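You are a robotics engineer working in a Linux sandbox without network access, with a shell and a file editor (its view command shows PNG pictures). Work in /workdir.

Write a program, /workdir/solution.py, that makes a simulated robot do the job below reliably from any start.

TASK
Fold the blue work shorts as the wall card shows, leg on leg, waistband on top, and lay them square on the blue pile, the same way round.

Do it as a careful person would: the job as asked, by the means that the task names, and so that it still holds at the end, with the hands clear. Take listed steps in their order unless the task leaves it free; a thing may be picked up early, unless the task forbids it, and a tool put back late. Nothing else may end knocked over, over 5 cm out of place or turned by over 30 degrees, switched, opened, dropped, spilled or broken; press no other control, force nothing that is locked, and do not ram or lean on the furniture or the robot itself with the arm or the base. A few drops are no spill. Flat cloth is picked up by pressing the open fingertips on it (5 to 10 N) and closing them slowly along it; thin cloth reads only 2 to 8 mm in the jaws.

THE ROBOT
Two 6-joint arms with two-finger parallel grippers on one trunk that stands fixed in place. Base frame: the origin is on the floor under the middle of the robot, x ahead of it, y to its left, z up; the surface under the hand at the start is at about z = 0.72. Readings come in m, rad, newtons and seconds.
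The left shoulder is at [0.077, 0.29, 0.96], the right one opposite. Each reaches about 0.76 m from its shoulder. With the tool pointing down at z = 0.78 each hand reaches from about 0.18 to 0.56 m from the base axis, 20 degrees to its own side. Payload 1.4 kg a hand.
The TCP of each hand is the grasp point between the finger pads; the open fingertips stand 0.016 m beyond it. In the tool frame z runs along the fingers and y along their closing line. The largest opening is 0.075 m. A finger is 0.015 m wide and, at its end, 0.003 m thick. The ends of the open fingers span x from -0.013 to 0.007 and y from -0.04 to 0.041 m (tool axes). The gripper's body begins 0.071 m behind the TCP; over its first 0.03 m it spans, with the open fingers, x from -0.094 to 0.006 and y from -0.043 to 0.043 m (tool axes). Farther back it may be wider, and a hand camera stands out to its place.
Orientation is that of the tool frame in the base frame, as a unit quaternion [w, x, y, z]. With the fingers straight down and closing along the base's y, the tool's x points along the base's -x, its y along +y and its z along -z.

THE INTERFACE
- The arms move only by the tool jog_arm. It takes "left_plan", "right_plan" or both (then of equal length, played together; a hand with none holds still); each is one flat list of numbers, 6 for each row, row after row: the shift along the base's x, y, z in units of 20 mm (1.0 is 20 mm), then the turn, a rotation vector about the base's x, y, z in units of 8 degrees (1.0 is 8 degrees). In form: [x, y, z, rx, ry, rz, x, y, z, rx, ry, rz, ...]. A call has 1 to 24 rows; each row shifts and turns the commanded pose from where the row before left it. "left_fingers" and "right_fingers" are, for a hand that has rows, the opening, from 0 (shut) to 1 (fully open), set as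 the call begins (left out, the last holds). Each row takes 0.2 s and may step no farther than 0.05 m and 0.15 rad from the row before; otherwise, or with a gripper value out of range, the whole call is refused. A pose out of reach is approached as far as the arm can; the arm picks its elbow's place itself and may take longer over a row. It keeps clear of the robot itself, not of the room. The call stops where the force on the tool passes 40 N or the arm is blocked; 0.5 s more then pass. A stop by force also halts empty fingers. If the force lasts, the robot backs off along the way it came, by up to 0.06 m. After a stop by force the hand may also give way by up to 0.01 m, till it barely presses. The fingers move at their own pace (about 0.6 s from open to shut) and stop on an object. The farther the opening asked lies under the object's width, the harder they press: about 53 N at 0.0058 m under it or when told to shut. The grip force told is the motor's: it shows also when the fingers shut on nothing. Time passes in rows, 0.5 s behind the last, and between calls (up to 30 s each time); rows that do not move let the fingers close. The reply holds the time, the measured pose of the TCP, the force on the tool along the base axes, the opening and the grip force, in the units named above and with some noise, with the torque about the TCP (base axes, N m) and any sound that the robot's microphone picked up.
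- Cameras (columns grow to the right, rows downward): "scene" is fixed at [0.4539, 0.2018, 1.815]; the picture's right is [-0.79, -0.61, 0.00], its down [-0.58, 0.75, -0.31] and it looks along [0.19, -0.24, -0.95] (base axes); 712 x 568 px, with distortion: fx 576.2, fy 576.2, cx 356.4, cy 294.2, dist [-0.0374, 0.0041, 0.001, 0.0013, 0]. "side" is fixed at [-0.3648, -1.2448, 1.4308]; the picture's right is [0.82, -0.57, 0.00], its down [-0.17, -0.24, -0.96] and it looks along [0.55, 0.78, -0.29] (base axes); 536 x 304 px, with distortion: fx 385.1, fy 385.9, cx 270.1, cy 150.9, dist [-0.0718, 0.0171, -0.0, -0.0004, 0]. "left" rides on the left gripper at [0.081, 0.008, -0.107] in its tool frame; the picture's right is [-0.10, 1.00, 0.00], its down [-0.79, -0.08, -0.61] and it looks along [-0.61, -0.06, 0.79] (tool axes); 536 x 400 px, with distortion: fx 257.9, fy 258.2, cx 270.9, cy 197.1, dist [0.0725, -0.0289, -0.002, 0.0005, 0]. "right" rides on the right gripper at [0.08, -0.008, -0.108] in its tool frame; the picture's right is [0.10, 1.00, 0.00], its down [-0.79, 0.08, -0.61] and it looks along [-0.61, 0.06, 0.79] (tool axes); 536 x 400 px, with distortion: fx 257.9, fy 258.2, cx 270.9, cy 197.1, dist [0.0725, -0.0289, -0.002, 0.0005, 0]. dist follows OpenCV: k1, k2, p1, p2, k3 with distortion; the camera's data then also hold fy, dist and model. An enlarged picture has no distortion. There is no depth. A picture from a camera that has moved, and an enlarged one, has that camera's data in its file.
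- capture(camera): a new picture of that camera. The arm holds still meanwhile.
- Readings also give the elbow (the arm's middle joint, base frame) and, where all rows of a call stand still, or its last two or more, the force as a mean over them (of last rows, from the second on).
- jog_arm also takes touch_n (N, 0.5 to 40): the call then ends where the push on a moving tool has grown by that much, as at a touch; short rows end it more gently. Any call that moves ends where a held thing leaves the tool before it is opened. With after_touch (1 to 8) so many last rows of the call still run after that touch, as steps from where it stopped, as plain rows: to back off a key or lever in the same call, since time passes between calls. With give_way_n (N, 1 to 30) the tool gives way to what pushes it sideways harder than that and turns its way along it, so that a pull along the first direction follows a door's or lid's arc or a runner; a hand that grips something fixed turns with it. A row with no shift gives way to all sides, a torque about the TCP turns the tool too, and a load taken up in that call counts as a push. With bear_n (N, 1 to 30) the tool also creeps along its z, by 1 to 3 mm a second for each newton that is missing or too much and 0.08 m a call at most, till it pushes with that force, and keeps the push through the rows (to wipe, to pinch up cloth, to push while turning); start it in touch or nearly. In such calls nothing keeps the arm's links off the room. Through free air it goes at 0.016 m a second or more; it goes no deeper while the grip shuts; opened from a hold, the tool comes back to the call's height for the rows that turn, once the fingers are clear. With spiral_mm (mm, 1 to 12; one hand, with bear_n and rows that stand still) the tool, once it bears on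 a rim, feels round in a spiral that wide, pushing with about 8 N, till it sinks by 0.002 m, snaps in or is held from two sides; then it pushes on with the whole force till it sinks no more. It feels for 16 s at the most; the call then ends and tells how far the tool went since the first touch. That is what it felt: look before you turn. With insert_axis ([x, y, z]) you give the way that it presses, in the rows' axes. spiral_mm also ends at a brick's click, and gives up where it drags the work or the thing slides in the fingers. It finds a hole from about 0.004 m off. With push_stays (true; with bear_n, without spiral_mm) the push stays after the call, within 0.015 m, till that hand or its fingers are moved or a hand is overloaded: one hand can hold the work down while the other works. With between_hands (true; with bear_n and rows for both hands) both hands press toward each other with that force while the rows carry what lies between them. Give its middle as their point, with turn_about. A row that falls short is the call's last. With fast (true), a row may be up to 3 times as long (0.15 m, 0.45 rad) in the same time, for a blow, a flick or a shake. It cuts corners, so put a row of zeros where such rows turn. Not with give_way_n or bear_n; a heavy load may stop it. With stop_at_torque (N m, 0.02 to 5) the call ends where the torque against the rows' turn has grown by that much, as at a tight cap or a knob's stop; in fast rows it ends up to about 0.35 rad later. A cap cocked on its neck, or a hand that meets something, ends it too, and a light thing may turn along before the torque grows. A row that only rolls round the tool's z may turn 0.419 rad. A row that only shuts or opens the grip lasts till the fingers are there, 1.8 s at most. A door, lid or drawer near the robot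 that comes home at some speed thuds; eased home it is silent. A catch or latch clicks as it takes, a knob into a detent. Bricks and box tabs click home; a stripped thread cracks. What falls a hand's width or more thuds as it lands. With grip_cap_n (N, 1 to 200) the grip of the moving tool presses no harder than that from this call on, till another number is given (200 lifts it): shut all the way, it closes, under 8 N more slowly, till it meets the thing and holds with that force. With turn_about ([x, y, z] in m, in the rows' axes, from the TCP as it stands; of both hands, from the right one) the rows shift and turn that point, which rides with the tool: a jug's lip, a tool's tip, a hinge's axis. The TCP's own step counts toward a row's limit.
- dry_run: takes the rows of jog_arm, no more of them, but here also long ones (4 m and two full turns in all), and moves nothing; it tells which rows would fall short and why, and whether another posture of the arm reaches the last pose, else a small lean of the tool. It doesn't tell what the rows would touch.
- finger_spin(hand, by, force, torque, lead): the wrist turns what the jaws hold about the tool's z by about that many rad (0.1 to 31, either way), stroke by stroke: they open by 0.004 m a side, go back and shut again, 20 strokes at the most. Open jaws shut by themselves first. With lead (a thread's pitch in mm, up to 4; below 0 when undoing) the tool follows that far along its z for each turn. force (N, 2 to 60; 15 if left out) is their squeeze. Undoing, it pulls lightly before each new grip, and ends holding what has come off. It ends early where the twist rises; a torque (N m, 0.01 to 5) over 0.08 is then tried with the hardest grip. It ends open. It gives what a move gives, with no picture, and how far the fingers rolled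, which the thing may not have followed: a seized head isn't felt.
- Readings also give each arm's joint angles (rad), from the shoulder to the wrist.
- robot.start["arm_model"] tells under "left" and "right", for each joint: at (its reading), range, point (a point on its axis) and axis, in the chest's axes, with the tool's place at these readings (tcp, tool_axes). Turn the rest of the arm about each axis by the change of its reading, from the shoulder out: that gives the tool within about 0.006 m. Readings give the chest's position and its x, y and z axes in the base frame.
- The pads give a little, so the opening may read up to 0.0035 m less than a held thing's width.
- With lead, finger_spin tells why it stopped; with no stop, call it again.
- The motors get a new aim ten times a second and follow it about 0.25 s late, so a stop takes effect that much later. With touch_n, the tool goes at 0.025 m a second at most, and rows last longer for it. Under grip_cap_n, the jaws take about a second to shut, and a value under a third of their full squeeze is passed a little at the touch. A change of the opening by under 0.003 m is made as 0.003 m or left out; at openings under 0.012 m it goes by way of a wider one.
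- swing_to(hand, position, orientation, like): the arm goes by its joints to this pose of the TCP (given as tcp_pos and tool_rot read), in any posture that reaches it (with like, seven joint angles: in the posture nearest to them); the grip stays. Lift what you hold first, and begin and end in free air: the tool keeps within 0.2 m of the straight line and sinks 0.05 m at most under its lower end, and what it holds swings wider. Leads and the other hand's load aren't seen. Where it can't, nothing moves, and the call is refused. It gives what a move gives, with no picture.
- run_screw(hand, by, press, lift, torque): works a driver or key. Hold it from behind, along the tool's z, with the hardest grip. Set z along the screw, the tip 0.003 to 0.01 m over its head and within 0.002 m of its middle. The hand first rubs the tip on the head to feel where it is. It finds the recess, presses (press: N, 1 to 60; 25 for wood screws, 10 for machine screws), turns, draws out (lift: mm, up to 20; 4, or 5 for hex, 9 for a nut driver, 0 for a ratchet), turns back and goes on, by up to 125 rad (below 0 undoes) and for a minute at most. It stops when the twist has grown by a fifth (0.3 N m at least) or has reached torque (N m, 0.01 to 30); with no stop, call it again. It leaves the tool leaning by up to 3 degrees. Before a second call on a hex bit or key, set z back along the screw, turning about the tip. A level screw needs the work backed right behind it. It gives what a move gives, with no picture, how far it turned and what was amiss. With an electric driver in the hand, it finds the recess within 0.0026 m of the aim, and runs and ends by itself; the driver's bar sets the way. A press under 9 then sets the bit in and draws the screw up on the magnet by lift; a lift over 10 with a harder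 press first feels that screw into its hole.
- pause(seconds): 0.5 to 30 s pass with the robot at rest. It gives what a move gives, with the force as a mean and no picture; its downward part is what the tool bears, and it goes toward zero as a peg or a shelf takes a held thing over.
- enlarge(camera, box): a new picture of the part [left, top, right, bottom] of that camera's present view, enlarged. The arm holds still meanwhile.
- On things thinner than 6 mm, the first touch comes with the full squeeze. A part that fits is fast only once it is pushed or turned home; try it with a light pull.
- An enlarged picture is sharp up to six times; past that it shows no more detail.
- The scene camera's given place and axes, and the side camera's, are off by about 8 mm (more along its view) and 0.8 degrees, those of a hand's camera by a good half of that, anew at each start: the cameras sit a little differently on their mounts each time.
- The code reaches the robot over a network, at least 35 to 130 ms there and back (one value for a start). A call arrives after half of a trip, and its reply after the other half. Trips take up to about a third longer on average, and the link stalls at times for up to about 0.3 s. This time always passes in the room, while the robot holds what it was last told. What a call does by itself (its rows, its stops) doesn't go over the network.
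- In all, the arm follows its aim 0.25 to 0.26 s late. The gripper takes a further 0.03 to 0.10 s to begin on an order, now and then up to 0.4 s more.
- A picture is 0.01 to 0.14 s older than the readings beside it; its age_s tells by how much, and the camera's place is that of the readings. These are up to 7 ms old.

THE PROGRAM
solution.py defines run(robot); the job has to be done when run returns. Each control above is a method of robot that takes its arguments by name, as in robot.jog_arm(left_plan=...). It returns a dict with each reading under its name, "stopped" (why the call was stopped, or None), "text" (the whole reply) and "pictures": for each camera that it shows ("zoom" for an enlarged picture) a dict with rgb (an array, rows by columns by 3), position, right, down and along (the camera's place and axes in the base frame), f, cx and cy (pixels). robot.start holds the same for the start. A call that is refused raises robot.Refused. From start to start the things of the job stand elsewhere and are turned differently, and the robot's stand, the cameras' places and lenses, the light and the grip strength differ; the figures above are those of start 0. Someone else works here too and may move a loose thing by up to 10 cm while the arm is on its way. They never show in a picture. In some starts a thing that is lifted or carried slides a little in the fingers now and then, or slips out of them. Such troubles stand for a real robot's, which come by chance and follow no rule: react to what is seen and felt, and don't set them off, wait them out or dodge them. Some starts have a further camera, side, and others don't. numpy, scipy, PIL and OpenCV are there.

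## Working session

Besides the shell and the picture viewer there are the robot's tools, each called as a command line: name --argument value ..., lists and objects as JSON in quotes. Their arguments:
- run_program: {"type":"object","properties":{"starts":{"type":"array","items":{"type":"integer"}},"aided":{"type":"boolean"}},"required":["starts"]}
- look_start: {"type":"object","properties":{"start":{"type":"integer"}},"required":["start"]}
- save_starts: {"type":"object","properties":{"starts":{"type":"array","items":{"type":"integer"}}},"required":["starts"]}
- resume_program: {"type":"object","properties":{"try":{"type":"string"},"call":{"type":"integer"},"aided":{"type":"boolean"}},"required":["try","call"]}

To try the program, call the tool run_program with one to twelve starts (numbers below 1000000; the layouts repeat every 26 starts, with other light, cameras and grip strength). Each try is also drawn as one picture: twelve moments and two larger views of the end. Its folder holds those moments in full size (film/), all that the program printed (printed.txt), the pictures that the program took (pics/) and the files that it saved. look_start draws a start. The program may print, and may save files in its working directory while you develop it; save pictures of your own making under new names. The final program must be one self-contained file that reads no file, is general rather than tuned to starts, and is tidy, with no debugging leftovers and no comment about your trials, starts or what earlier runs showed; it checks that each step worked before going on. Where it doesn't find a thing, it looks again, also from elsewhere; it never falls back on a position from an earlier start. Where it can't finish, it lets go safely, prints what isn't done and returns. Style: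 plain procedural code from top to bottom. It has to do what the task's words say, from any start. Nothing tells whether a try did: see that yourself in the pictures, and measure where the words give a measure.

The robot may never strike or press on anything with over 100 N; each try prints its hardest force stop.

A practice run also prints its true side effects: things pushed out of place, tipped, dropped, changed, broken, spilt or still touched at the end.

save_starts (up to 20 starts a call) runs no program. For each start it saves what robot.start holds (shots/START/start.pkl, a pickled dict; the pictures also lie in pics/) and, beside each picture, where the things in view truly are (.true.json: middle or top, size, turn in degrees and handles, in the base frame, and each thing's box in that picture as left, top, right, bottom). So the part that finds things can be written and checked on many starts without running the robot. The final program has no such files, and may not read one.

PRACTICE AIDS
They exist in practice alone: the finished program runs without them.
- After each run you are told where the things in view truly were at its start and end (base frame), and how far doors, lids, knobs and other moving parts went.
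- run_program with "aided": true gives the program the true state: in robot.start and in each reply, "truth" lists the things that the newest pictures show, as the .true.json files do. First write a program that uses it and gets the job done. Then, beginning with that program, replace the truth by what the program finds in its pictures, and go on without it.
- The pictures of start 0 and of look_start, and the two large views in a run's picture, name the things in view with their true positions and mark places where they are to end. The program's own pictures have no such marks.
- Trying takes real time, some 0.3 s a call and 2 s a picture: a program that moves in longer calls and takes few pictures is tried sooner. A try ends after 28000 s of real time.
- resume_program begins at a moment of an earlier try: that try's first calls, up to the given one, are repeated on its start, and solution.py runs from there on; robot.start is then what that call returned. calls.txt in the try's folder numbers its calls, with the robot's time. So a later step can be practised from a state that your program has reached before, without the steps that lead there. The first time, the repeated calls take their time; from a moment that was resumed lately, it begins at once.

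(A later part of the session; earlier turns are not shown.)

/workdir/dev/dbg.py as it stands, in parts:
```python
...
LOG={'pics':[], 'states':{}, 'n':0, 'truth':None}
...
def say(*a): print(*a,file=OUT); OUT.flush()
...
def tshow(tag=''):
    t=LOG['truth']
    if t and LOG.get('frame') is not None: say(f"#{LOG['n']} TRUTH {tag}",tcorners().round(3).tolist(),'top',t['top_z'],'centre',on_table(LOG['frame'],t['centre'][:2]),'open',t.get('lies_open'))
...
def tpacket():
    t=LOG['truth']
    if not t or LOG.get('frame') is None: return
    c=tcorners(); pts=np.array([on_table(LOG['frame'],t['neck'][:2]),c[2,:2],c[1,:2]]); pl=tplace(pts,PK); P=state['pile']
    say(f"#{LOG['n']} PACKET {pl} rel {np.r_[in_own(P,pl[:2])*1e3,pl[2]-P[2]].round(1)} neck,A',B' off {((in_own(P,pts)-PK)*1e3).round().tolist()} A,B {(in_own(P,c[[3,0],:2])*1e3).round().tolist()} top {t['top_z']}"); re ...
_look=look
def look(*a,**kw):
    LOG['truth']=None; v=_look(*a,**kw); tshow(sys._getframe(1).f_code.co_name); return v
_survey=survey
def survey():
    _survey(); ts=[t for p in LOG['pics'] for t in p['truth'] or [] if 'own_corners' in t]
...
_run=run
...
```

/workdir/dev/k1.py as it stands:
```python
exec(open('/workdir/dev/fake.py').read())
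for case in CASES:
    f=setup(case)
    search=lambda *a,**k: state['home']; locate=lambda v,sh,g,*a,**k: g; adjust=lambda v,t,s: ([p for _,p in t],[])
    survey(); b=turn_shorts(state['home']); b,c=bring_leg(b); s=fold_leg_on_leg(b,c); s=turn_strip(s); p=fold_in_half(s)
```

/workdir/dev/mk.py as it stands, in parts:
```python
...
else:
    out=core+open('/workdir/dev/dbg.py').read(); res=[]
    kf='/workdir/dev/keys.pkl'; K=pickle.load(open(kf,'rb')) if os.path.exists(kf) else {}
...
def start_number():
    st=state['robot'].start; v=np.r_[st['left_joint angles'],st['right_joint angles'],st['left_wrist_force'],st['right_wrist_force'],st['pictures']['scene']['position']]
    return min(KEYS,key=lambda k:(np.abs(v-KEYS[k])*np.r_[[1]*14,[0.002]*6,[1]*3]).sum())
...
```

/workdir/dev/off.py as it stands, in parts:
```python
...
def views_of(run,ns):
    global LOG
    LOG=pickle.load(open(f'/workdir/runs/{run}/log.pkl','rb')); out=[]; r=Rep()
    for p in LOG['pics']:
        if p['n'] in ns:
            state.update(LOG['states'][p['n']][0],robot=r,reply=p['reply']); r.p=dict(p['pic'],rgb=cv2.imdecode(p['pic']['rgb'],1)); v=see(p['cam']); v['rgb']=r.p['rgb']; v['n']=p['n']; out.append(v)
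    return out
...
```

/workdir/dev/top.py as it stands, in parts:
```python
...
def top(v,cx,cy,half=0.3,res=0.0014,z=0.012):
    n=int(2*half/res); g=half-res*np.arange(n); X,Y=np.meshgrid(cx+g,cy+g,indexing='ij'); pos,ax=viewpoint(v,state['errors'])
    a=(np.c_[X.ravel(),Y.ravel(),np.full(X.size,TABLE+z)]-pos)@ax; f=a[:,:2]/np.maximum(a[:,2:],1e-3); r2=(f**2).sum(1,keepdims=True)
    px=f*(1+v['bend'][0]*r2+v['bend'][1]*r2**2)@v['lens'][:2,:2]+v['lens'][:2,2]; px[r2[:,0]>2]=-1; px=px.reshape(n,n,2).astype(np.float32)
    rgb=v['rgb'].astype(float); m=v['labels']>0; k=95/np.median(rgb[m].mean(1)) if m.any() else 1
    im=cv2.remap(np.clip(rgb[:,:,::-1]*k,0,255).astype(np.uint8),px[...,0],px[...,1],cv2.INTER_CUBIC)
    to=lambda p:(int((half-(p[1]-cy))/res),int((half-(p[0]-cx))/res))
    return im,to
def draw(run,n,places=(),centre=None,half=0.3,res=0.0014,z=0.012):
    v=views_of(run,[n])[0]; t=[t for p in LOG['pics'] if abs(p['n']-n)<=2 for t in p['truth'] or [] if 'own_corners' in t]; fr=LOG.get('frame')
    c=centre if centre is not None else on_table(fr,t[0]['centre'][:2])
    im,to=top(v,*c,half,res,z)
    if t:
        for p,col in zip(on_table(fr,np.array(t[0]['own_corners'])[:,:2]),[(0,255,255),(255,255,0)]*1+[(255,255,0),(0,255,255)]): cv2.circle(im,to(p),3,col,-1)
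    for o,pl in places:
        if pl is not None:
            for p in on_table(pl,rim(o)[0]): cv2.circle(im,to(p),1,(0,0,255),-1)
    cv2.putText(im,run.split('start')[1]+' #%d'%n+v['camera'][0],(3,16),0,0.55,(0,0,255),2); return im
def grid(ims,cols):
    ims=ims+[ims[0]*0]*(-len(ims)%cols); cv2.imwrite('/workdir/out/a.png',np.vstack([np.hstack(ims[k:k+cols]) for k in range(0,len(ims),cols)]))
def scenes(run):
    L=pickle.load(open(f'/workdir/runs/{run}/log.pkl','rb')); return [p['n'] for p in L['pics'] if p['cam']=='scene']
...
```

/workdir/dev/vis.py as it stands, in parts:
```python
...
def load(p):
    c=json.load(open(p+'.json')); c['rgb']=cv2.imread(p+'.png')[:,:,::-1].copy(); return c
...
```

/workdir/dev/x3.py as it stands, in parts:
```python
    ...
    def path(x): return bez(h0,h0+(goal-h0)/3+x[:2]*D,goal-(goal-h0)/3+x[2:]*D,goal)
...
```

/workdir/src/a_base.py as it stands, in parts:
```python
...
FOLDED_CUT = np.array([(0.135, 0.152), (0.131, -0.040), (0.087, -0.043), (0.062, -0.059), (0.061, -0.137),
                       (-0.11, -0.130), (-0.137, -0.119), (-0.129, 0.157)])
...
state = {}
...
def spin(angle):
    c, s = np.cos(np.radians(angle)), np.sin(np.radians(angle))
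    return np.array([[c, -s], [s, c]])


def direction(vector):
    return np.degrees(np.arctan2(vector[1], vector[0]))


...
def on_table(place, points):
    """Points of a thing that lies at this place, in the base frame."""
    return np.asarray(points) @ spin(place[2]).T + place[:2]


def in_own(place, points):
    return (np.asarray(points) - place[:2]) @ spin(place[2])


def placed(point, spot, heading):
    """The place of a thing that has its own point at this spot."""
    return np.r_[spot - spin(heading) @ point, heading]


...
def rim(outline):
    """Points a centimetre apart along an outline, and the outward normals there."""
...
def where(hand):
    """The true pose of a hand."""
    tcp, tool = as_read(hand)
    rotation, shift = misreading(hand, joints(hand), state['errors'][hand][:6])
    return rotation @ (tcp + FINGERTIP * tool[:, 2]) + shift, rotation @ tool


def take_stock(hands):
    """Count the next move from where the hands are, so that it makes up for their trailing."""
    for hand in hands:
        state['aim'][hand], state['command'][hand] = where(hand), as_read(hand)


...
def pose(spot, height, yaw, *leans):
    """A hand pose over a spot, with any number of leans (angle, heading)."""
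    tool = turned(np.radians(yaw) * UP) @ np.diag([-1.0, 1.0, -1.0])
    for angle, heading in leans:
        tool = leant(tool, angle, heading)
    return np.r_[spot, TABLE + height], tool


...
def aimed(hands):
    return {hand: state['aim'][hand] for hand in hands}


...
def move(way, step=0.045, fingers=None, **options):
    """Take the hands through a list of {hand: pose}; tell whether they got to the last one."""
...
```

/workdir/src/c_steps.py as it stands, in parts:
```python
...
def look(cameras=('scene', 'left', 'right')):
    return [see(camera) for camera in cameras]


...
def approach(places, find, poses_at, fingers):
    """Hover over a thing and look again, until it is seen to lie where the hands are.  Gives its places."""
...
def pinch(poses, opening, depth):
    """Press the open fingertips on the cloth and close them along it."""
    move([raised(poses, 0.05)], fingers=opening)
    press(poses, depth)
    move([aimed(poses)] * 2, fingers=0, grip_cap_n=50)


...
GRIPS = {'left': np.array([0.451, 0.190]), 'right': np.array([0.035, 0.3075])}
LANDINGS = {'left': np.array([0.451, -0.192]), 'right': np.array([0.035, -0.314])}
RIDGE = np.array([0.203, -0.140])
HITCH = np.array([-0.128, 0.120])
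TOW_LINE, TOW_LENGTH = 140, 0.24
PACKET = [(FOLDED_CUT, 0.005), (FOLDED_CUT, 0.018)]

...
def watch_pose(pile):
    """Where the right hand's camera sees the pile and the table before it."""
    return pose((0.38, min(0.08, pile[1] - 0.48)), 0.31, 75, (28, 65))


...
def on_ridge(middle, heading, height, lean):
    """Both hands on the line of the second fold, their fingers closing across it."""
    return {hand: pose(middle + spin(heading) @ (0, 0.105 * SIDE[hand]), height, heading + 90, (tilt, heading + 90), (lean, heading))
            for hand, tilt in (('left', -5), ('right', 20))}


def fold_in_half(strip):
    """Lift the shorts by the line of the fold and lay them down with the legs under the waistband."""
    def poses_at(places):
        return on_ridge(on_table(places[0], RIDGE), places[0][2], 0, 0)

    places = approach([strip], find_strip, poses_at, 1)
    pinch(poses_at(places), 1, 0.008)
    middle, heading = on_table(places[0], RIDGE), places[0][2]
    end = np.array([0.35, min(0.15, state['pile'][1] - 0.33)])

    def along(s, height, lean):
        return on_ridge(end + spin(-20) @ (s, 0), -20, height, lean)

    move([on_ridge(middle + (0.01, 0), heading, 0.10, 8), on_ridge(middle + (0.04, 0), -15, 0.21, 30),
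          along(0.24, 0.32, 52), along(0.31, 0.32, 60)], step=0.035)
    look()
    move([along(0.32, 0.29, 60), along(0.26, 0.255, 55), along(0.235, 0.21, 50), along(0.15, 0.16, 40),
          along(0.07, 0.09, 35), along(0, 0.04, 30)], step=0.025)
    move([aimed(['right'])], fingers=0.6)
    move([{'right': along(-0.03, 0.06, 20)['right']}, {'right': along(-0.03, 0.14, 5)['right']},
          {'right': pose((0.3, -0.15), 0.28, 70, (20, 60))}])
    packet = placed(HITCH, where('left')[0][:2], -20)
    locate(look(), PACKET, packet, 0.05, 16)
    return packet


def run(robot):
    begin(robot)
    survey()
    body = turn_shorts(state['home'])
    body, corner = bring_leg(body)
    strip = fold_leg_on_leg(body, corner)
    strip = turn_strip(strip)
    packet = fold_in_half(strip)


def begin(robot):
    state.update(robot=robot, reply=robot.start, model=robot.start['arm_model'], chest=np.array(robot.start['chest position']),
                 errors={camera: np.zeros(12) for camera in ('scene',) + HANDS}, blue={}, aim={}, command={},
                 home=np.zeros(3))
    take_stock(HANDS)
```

```bash
cd /workdir && cat > dev/x4.py <<'E'
def trail(path,heading,line=140,L=0.24):
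    hs=[heading]
    for d in np.diff(path,axis=0): hs.append(hs[-1]+np.degrees(np.linalg.norm(d)/L*np.sin(np.radians(direction(d)-hs[-1]-line))))
    return np.array(hs)
def towing(spot,heading,z,lean,tilt): return {'left':pose(spot,z,heading+90,(tilt,heading+90),(lean,heading))}
def entry():
    take_stock(['left']); P=state['pile']; h0=in_own(P,where('left')[0][:2])
    s=np.linspace(0,1,13)[:,None]; a=np.array([U1,-0.12])
    own=np.vstack([(h0+(a-h0)*s)[:-1:2],(1-s)**2*a+2*s*(1-s)*np.array([U1,V1])+s*s*HITCH]); path=on_table(P,own); hs=trail(path,-20); hs+=(P[2]-hs[-1])*np.linspace(0,1,len(hs))**2
    move([{'right':watch_pose(P)}]); last=0
    for k in (6,10,14,18):
        move([towing(path[i],hs[i],np.interp(i,[0,2,14,18],[0.04,Z,Z,0.06]),np.interp(i,[0,18],[30,20]),np.interp(i,[0,8,14],[-5,20,30])) for i in range(last+1,k+1)],step=0.03); last=k
        if k==18: take_stock(['left']); move([towing(path[k],hs[k],0.05,20,30)])
        v=look(['scene']); say('PRED',in_own(P,where('left')[0][:2]),hs[k]-P[2]); tpacket()
    move([aimed(['left'])],fingers=0.6); goal=path[-1]
    move([towing(goal+spin(P[2])@(-0.02,-0.02),P[2],0.10,10,25),towing(goal+spin(P[2])@(0,-0.1),P[2],0.2,0,15),{'left':pose((0.26,P[1]-0.3),0.31,35,(18,30))}])
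    look(['scene']); tpacket()
E
cat > dev/tow.py <<'E'
exec(open('/workdir/dev/top.py').read())
ims=[]
for r in sys.argv[1:]:
    print(r); print(''.join(l[:150].split(' A,B')[0].rstrip()+'\n' for l in open(f'/workdir/runs/{r}/log.txt') if 'PRED' in l or 'PACKET' in l),end='')
    for n in scenes(r)[-5:]:
        views_of(r,[n]); ims.append(draw(r,n,[(FOLDED_CUT,state['pile'])],centre=state['pile'][:2]+(0.06,-0.1),half=0.3,res=0.0017,z=0.03))
grid(ims,5)
E
sed -i "s/if abs(p\['n'\]-n)<=2 for/if 0<=p['n']-n<=2 for/" dev/top.py
echo "U1,V1,Z=0.0,0.06,0.085" > dev/v.py; python3 dev/mk.py dev dev/v.py dev/x4.py 025_start19:105
```

```text
(no output)
```

resume_program --try "025_start19" --call 105 --aided true

```text
start 19: the program ran to its end; ended at 158 s after 13 calls; force stops 0; side effects: none; picture: runs/027_start19/film.png
truly, at the start (base frame, m): blue work shorts middle [0.434, 0.077, 0.723], its own corners (two of the hem, then the upper outer ends) [[0.202, 0.398, 0.726], [0.191, -0.236, 0.726], [0.672, -0.126, 0.727], [0.679, 0.267, 0.731]], the middle of its top edge [0.676, 0.073, 0.722], 100% lying open; folded blue work shorts middle [0.406, 0.598, 0.744], turned -85.0 degrees; folded blue work shorts middle [0.387, 0.597, 0.728], turned -87.0 degrees
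truly, at the end (base frame, m): blue work shorts middle [0.356, 0.584, 0.758], its own corners (two of the hem, then the upper outer ends) [[0.371, 0.397, 0.722], [0.407, 0.415, 0.737], [0.504, 0.522, 0.755], [0.496, 0.507, 0.766]], the middle of its top edge [0.519, 0.697, 0.774], 32% lying open
truly, parts that move: door lever turns from 0 (shut) to 40 (open) degrees: -0 at the start, -0 to -0 on the way, -0 at the end
```

```bash
cd /workdir && echo "U1,V1,Z=0.055,0.07,0.085" > dev/v.py; python3 dev/mk.py dev dev/v.py dev/x4.py 025_start19:105
```

```text
(no output)
```

resume_program --try "025_start19" --call 105 --aided true

```text
start 19: the program ran to its end; ended at 158 s after 13 calls; force stops 0; side effects: none; picture: runs/028_start19/film.png
truly, at the start (base frame, m): blue work shorts middle [0.434, 0.077, 0.723], its own corners (two of the hem, then the upper outer ends) [[0.202, 0.398, 0.726], [0.191, -0.236, 0.726], [0.672, -0.126, 0.727], [0.679, 0.267, 0.731]], the middle of its top edge [0.676, 0.073, 0.722], 100% lying open; folded blue work shorts middle [0.406, 0.598, 0.744], turned -85.0 degrees; folded blue work shorts middle [0.387, 0.597, 0.728], turned -87.0 degrees
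truly, at the end (base frame, m): blue work shorts middle [0.377, 0.605, 0.76], its own corners (two of the hem, then the upper outer ends) [[0.433, 0.419, 0.735], [0.466, 0.445, 0.757], [0.535, 0.573, 0.755], [0.53, 0.556, 0.765]], the middle of its top edge [0.515, 0.746, 0.775], 32% lying open
truly, parts that move: door lever turns from 0 (shut) to 40 (open) degrees: -0 at the start, -0 to -0 on the way, -0 at the end
```

```bash
cd /workdir; python3 dev/tow.py 027_start19 028_start19
```

```text
027_start19
PRED [-0.006 -0.124] -46.54689220001093
#108 PACKET [  0.42    0.326 -36.78 ] rel [ -13.7 -271.2  -42. ] neck,A',B' off [[49.0, -405.0], [-59.0, -342.0], [-131.0, -279.0]]
PRED [-0.021 -0.027] -38.631242619776565
#110 PACKET [  0.421   0.416 -28.044] rel [  -3.7 -181.1  -33.3] neck,A',B' off [[54.0, -285.0], [-34.0, -238.0], [-98.0, -195.0]]
PRED [-0.059  0.05 ] -22.930947998152448
#112 PACKET [  0.41    0.499 -18.088] rel [ -7.4 -97.5 -23.3] neck,A',B' off [[38.0, -172.0], [-29.0, -136.0], [-68.0, -112.0]]
PRED [-0.122  0.118] 8.881784197001252e-16
#115 PACKET [ 0.371  0.565 -6.13 ] rel [-39.7 -28.8 -11.4] neck,A',B' off [[-14.0, -63.0], [-40.0, -43.0], [-76.0, -45.0]]
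#118 PACKET [ 0.372  0.565 -6.343] rel [-39.3 -28.8 -11.6] neck,A',B' off [[-13.0, -63.0], [-40.0, -44.0], [-76.0, -45.0]]
028_start19
PRED [ 0.047 -0.125] -56.173468102982945
#108 PACKET [  0.449   0.329 -45.798] rel [  15.8 -270.9  -51. ] neck,A',B' off [[79.0, -436.0], [-48.0, -353.0], [-124.0, -268.0]]
PRED [ 0.03  -0.021] -44.974848612554126
#110 PACKET [  0.466   0.424 -29.712] rel [  41.3 -177.2  -35. ] neck,A',B' off [[100.0, -286.0], [9.0, -238.0], [-59.0, -190.0]]
PRED [-0.028  0.057] -26.249780907419776
#112 PACKET [  0.451   0.514 -11.534] rel [ 35.4 -86.2 -16.8] neck,A',B' off [[71.0, -140.0], [21.0, -113.0], [-7.0, -99.0]]
PRED [-0.123  0.12 ] 8.881784197001252e-16
#115 PACKET [0.399 0.585 5.797] rel [-10.5 -11.4   0.6] neck,A',B' off [[-12.0, -14.0], [-5.0, 3.0], [-15.0, -20.0]]
#118 PACKET [0.399 0.585 6.024] rel [-10.8 -11.5   0.8] neck,A',B' off [[-13.0, -14.0], [-5.0, 4.0], [-15.0, -20.0]]
```

View /workdir/out/a.png

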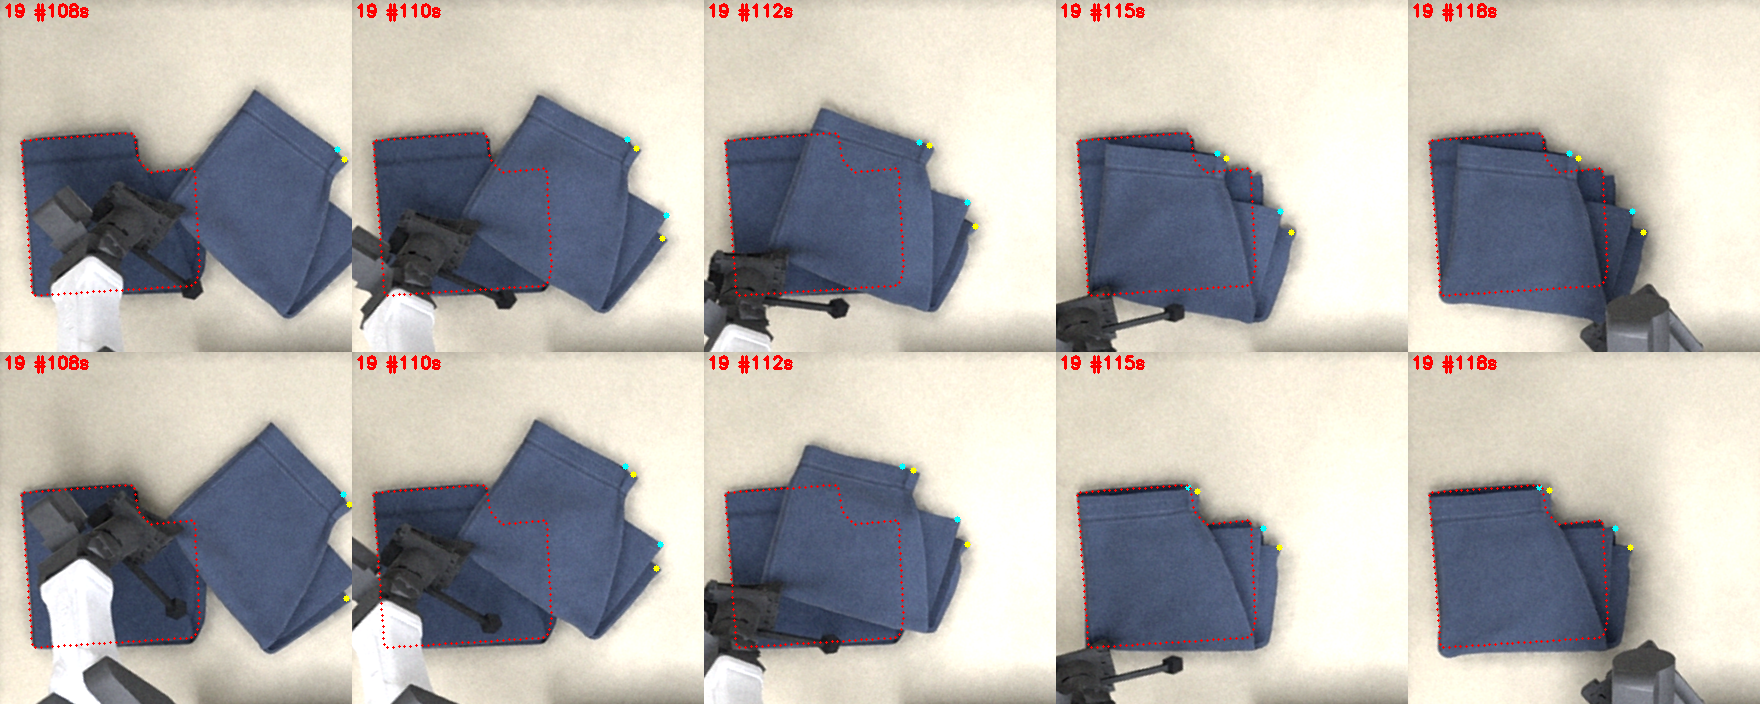

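```bash
cd /workdir && grep -h "PACKET" runs/027_start19/log.txt runs/028_start19/log.txt | sed 's/.*A,B/A,B/'; ls runs/028_start19/film; for s in 0 5 7 15 19; do grep "TRUTH" runs/025_start$s/log.txt | grep "turn_strip" | tail -1; done; python3 -c "
import cv2; a=cv2.imread('runs/028_start19/film.png'); print(a.shape); cv2.imwrite('out/a.png',a[a.shape[0]*55//100:])"
```

```text
A,B [[53.0, -393.0], [-105.0, -397.0]] top 0.818
A,B [[82.0, -293.0], [-76.0, -323.0]] top 0.816
A,B [[96.0, -193.0], [-50.0, -259.0]] top 0.812
A,B [[82.0, -98.0], [-53.0, -196.0]] top 0.792
A,B [[82.0, -98.0], [-53.0, -196.0]] top 0.785
A,B [[64.0, -402.0], [-94.0, -382.0]] top 0.817
A,B [[125.0, -291.0], [-38.0, -315.0]] top 0.813
A,B [[144.0, -170.0], [9.0, -250.0]] top 0.813
A,B [[119.0, -52.0], [11.0, -181.0]] top 0.795
A,B [[120.0, -52.0], [11.0, -180.0]] top 0.785
00_143s.png
01_148s.png
02_148s.png
03_150s.png
04_150s.png
05_151s.png
06_151s.png
07_154s.png
08_154s.png
09_158s.png
10_158s.png
11_158s.png
#85 TRUTH turn_strip [[0.211, -0.051, 0.733], [0.206, -0.045, 0.722], [0.698, -0.038, 0.724], [0.695, -0.041, 0.736]] top 0.749 centre [0.473 0.06 ] open 0.48
#92 TRUTH turn_strip [[0.224, -0.039, 0.731], [0.225, -0.039, 0.721], [0.718, -0.04, 0.724], [0.71, -0.055, 0.731]] top 0.744 centre [0.496 0.063] open 0.5
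#85 TRUTH turn_strip [[0.227, -0.057, 0.736], [0.217, -0.056, 0.722], [0.707, -0.025, 0.723], [0.707, -0.025, 0.736]] top 0.747 centre [0.48  0.066] open 0.49
#88 TRUTH turn_strip [[0.233, -0.067, 0.736], [0.225, -0.051, 0.722], [0.715, -0.05, 0.722], [0.713, -0.061, 0.731]] top 0.75 centre [0.489 0.043] open 0.51
#87 TRUTH turn_strip [[0.22, -0.058, 0.733], [0.211, -0.047, 0.722], [0.703, -0.023, 0.723], [0.699, -0.029, 0.736]] top 0.744 centre [0.476 0.068] open 0.5
(1000, 1280, 3)
```

View /workdir/out/a.png

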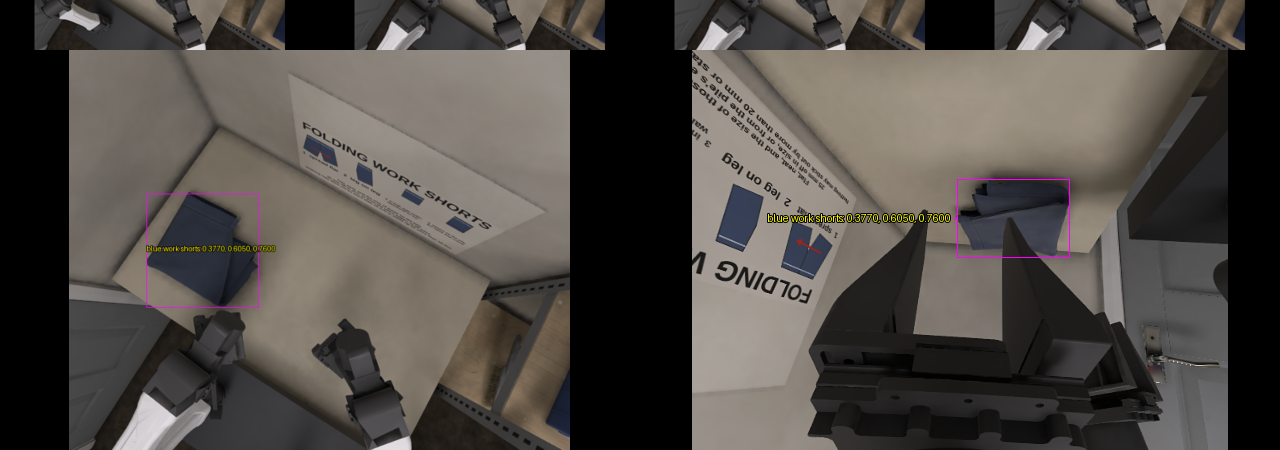

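```bash
cd /workdir && grep -l "folded" shots/*/pics/*true.json | head -3; python3 - <<'E'
import json,glob
seen=0
for f in sorted(glob.glob('/workdir/shots/*/pics/*scene*.true.json')):
    d=json.load(open(f)); s=json.dumps(d)
    if 'folded' in s and seen<2: seen+=1; print(f,s[:1500])
import pickle
L=pickle.load(open('/workdir/runs/028_start19/log.pkl','rb')); print(L['pics'][-1]['truth'])
E
python3 - <<'E'
exec(open('/workdir/dev/top.py').read())
ims=[]
for r in ('025_start19','025_start5'):
    L=pickle.load(open(f'/workdir/runs/{r}/log.pkl','rb')); ns=[p['n'] for p in L['pics'] if p['cam']=='left' and p['n']<26][-2:]
    for n in ns:
        v=views_of(r,[n])[0]; st=LOG['states'][30][0]; state['errors']=st['errors']; im,to=top(v,*st['pile'][:2],0.2,0.0009,0.03)
        for p in on_table(st['pile'],rim(FOLDED_CUT)[0]): cv2.circle(im,to(p),1,(0,0,255),-1)
        ims.append(cv2.convertScaleAbs(im,alpha=1.3))
grid(ims,4)
E
```

```text
shots/104/pics/000_left.true.json
shots/104/pics/000_right.true.json
shots/104/pics/000_scene.true.json
/workdir/shots/104/pics/000_scene.true.json {"time_s": 0.0, "things": [{"name": "blue work shorts", "centre": [0.415, -0.03, 0.723], "corners": [[0.169, -0.341, 0.727], [0.651, -0.234, 0.727], [0.661, 0.158, 0.731], [0.185, 0.293, 0.727]], "top_z": 0.739, "own_corners": [[0.185, 0.293, 0.727], [0.169, -0.341, 0.727], [0.651, -0.234, 0.727], [0.661, 0.158, 0.731]], "lies_open": 1.0, "neck": [0.657, -0.036, 0.722], "box": [186, 282, 489, 545]}, {"name": "22 mm equal elbow", "centre": [0.504, -0.546, 1.048], "size": [0.051, 0.051, 0.026], "yaw": -106.0, "tilt": 0, "foot_top_z": [1.035, 1.06], "box": [677, 343, 682, 350]}, {"name": "22 mm equal elbow", "centre": [0.574, -0.542, 1.048], "size": [0.051, 0.051, 0.026], "yaw": -161.0, "tilt":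 0, "foot_top_z": [1.035, 1.06], "box": [676, 303, 689, 335]}, {"name": "folded blue work shorts", "centre": [0.408, 0.53, 0.744], "size": [0.317, 0.278, 0.016], "yaw": -83.0, "tilt": 0, "foot_top_z": [0.736, 0.752], "box": [14, 304, 173, 434]}]}
/workdir/shots/11/pics/000_scene.true.json {"time_s": 0.0, "things": [{"name": "blue work shorts", "centre": [0.421, 0.045, 0.723], "corners": [[0.183, -0.272, 0.726], [0.662, -0.154, 0.727], [0.662, 0.239, 0.731], [0.183, 0.362, 0.726]], "top_z": 0.738, "own_corners": [[0.183, 0.362, 0.726], [0.183, -0.272, 0.726], [0.662, -0.154, 0.727], [0.662, 0.239, 0.731]], "lies_open": 1.0, "neck": [0.663, 0.045, 0.722], "box": [214, 291, 511, 522]}, {"name": "folded blue work shorts", "centre": [0.394, 0.563, 0.744], "size": [0.317, 0.278, 0.016], "yaw": -82.0, "tilt": 0, "foot_top_z": [0.736, 0.752], "box": [55, 366, 192, 507]}, {"name": "folded blue work shorts", "centre": [0.376, 0.564, 0.728], "size": [0.317, 0.278, 0.016], "yaw": -84.0, "tilt": 0, "foot_top_z": [0.717, 0.738], "box": [55, 370, 163, 507]}]}
[{'name': 'blue work shorts', 'centre': [0.377, 0.605, 0.76], 'corners': [[0.267, 0.44, 0.745], [0.466, 0.445, 0.757], [0.516, 0.752, 0.767], [0.252, 0.724, 0.776]], 'top_z': 0.785, 'own_corners': [[0.433, 0.419, 0.735], [0.466, 0.445, 0.757], [0.535, 0.573, 0.755], [0.53, 0.556, 0.765]], 'lies_open': 0.32, 'neck': [0.515, 0.746, 0.775]}]
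```

View /workdir/out/a.png

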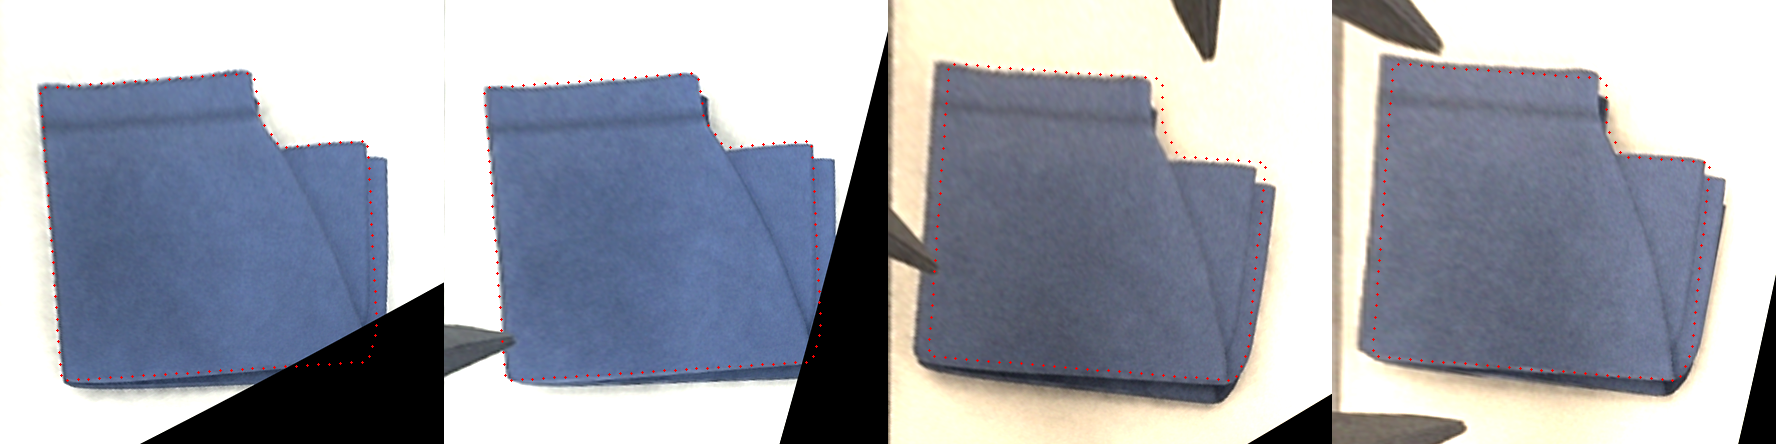

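```bash
cd /workdir && cat > dev/k7.py <<'E'
exec(open('/workdir/dev/off.py').read())
P=np.array([0.406,0.598,5.2]); h0=np.array([-0.051,-0.349])
def own(U1,V1):
    s=np.linspace(0,1,13)[:,None]; a=np.array([U1,-0.12]); return np.vstack([(h0+(a-h0)*s)[:-1:2],(1-s)**2*a+2*s*(1-s)*np.array([U1,V1])+s*s*np.array([-0.128,0.12])])
H=in_own(P,[(0.387,0.246),(0.473,0.362),(0.545,0.473),(0.577,0.565),(0.559,0.639),(0.467,0.686),(0.285,0.703)])
Hf=np.array([np.interp(np.arange(0,6.01,0.25),range(7),H[:,k]) for k in (0,1)]).T
D=[(own(0,0.06),[6,10,14,18],[-42,-33.3,-23.3,-11.4]),(own(0.055,0.07),[6,10,14,18],[-51,-35,-16.8,0.6]),(Hf,[4,8,12,16,20,24],[-53.1,-63.2,-52.3,-35.1,-8.5,22.2])]
def trail(path,h,x):
    hs=[h]
    for p,d in zip(path,np.diff(path,axis=0)):
        line=np.interp(p[1],[-0.2,-0.1,0.03,0.1],x[:4]); L=x[4]/100
        hs.append(hs[-1]+np.degrees(np.linalg.norm(d)/L*np.sin(np.radians(direction(d)-hs[-1]-line))))
    return np.array(hs)
for name,f,x0 in (('const',lambda x:[x[0]]*4+[x[1]],[130,24]),('two',lambda x:[x[0],x[1],x[1],x[1],x[2]],[140,120,24]),('four',lambda x:x,[140,120,120,130,24])):
    r=least_squares(lambda x:np.concatenate([trail(p,-23,f(x))[i]-t for p,i,t in D]),x0); print(name,r.x,r.fun.round(1))
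E
python3 dev/k7.py
```

```text
const [121.412  18.351] [  3.1   1.8   3.5   7.9   2.   -0.1  -0.3   5.7   2.4   2.2  -6.4 -11.4  -9.9   1.1]
two [127.384 114.558  21.181] [  1.2   2.4   4.8   8.8   0.8   0.2   0.    5.4   2.8   1.6  -5.  -10.  -10.9  -0.8]
four [119.286 114.73  133.494 143.119  12.962] [ 3.   5.3  3.4  3.5  0.6  4.7  1.6  2.2 -3.7 -0.4 -4.4 -8.6 -5.  -3. ]
```

```bash
cd /workdir && python3 - <<'E'
p='src/c_steps.py'; s=open(p).read()
s=s.replace("[0.451, -0.192]","[0.451, -0.182]").replace("[0.035, -0.314]","[0.030, -0.297]")
s=s.replace("HITCH = np.array([-0.128, 0.120])\nTOW_LINE, TOW_LENGTH = 140, 0.24\n","HITCH = np.array([-0.113, 0.135])\nTOW_LINE, TOW_LENGTH = 122, 0.2\nRIDGE_PINCH = [1, 0.008]\n")
a=s.index("def fold_in_half"); b=s.index("def run(robot)")
s=s[:a]+'''def fold_in_half(strip):
    """Lift the shorts by the line of the fold and lay them down with the legs under the waistband.

    The left hand keeps hold of its corner.
    """
    def poses_at(places):
        return on_ridge(on_table(places[0], RIDGE), places[0][2], 0, 0)

    places = approach([strip], find_strip, poses_at, 1)
    pinch(poses_at(places), *RIDGE_PINCH)
    middle, start = on_table(places[0], RIDGE), places[0][2]
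    hitch, heading = on_table(state['pile'], (-0.04, -0.35)), state['pile'][2] - 23
    end = np.r_[np.clip(hitch[0], 0.38, 0.40), min(hitch[1], 0.25)] - spin(heading) @ (0, 0.105)

    def along(s, height, lean):
        return on_ridge(end + spin(heading) @ (s, 0), heading, height, lean)

    move([on_ridge(middle + (0.01, 0), start, 0.10, 8), on_ridge(middle + (0.04, 0), (start + heading) / 2, 0.21, 30),
          along(0.24, 0.32, 52), along(0.31, 0.32, 60)], step=0.035)
    look(['scene'])
    move([along(0.32, 0.29, 60), along(0.26, 0.255, 55), along(0.235, 0.21, 50), along(0.15, 0.16, 40),
          along(0.07, 0.09, 35), along(0, 0.04, 30)], step=0.025)
    move([aimed(['right'])], fingers=0.6)
    move([{'right': along(-0.02, 0.06, 20)['right']}, {'right': along(-0.02, 0.14, 5)['right']},
          {'right': pose(end + (0, -0.2), 0.28, 70, (20, 60))}, {'right': watch_pose(state['pile'])}])
    return placed(HITCH, where('left')[0][:2], heading)


def trail(path, heading):
    """The headings that the folded shorts take as their corner is drawn along a path."""
    headings = [heading]
    for step in np.diff(path, axis=0):
        slant = np.radians(direction(step) - headings[-1] - TOW_LINE)
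        headings.append(headings[-1] + np.degrees(np.linalg.norm(step) / TOW_LENGTH * np.sin(slant)))
    return np.array(headings)


def lay_on_pile(packet):
    """Draw the folded shorts by their raised corner onto the pile, on a curve that leaves them square."""
    pile = state['pile']

    def towing(spot, heading, height, lean, tilt):
        return {'left': pose(on_table(pile, spot), height, pile[2] + heading + 90, (tilt, pile[2] + heading + 90), (lean, pile[2] + heading))}

    take_stock(['left'])
    start, entry = in_own(pile, where('left')[0][:2]), np.array([0.055, -0.12])
    s = np.linspace(0, 1, 13)[:, None]
    path = np.vstack([(start + (entry - start) * s)[:-1:2], (1 - s) ** 2 * entry + 2 * s * (1 - s) * np.array([0.06, 0.075]) + s ** 2 * HITCH])
    headings = trail(path, packet[2] - pile[2])
    look()
    for first, last in ((1, 6), (7, 10), (11, 14), (15, 18)):
        move([towing(path[k], headings[k], np.interp(k, [0, 2, 14, 18], [0.04, 0.085, 0.085, 0.06]), 30 - 0.6 * k,
                     np.interp(k, [0, 8, 14], [-5, 20, 38])) for k in range(first, last + 1)], step=0.03)
        if last == 18:
            take_stock(['left'])
            move([towing(HITCH, 0, 0.05, 20, 38)])
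        look()
    move([aimed(['left'])], fingers=0.6)
    move([towing(HITCH + (-0.015, -0.025), 0, 0.10, 10, 33), towing(HITCH + (0, -0.12), 0, 0.2, 0, 15),
          {'left': pose((0.26, pile[1] - 0.1), 0.31, 35, (18, 30))}])
    look()


'''+s[b:]
s=s.replace("    packet = fold_in_half(strip)\n","    lay_on_pile(fold_in_half(strip))\n")
open(p,'w').write(s)
p='dev/dbg.py'; s=open(p).read()
s=s.replace("tshow(sys._getframe(1).f_code.co_name); return v","tshow(sys._getframe(1).f_code.co_name)\n    if LOG['truth'] and LOG['truth']['lies_open']<0.4 and sys._getframe(1).f_code.co_name not in('fold_in_half',): tpacket()\n    return v")
s=s.replace("""    say(f"#{LOG['n']} PACKET {pl} rel""","""    q=in_own(P,on_table(LOG['frame'],np.array(t['corners'])[:,:2])); allp=np.vstack([q,in_own(P,c[:,:2]),in_own(P,pts)])
    say(f"#{LOG['n']} LAYERS hitch {(in_own(P,where('left')[0][:2])*1e3).round()} B-B' {((c[0,:2]-c[1,:2])@spin(pl[2])*1e3).round()} A-A' {((c[3,:2]-c[2,:2])@spin(pl[2])*1e3).round()} B' {((in_own(pl,c[1,:2]))*1e3).round()} edges {((np.r_[allp.min(0),allp.max(0)]-[-.139,-.1585,.139,.1585])*1e3).round()} heading {pl[2]-P[2]:.1f} top {t['top_z']}")
    say(f"#{LOG['n']} PACKET {pl} rel""")
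open(p,'w').write(s)
E
sed -i 's/p=fold_in_half(s)/p=fold_in_half(s); lay_on_pile(p)/' dev/k1.py; sed -i 's/^CASES=.*/CASES=[(0.177,-0.025,0.231,0.555,7),(0.18,0.085,0.2,0.52,6),(0.18,-0.1,0.23,0.54,-10),(0.265,0.075,0.21,0.555,4),(0.311,0.03,0.18,0.55,-9),(0.27,-0.15,0.12,0.565,1)]/' dev/fake.py; python3 dev/k1.py
```

```text
case (0.177, -0.025, 0.231, 0.555, 7)
    slide:480 turn_strip:659 n=19 {'r.plat': (0.014, 18)}
    slide:481 turn_strip:659 n=3 {'r.plat': (0.014, 0)}
case (0.18, 0.085, 0.2, 0.52, 6)
    hover:438 approach:445 n=14 {'r.shelf': (0.019, 7)}
    slide:480 turn_strip:659 n=22 {'r.plat': (0.015, 21)}
    slide:481 turn_strip:659 n=3 {'r.plat': (0.014, 0)}
case (0.18, -0.1, 0.23, 0.54, -10)
    slide:480 turn_strip:659 n=22 {'r.plat': (0.014, 21)}
    slide:481 turn_strip:659 n=3 {'r.plat': (0.014, 0)}
case (0.265, 0.075, 0.21, 0.555, 4)
case (0.311, 0.03, 0.18, 0.55, -9)
case (0.27, -0.15, 0.12, 0.565, 1)
```

```bash
cd /workdir && cat > dev/x5.py <<'E'
def entry():
    n=start_number(); k=[0,4,5,7,15,19,3,11,12,16,1,2].index(n)
    RIDGE_PINCH[:]=[(1,0.008),(0.75,0.008),(0.55,0.008),(0.75,0.015)][k%4]; say('VARIANT',RIDGE_PINCH)
    _run(state['robot'])
E
python3 dev/mk.py dev dev/x5.py
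```

```text
(no output)
```

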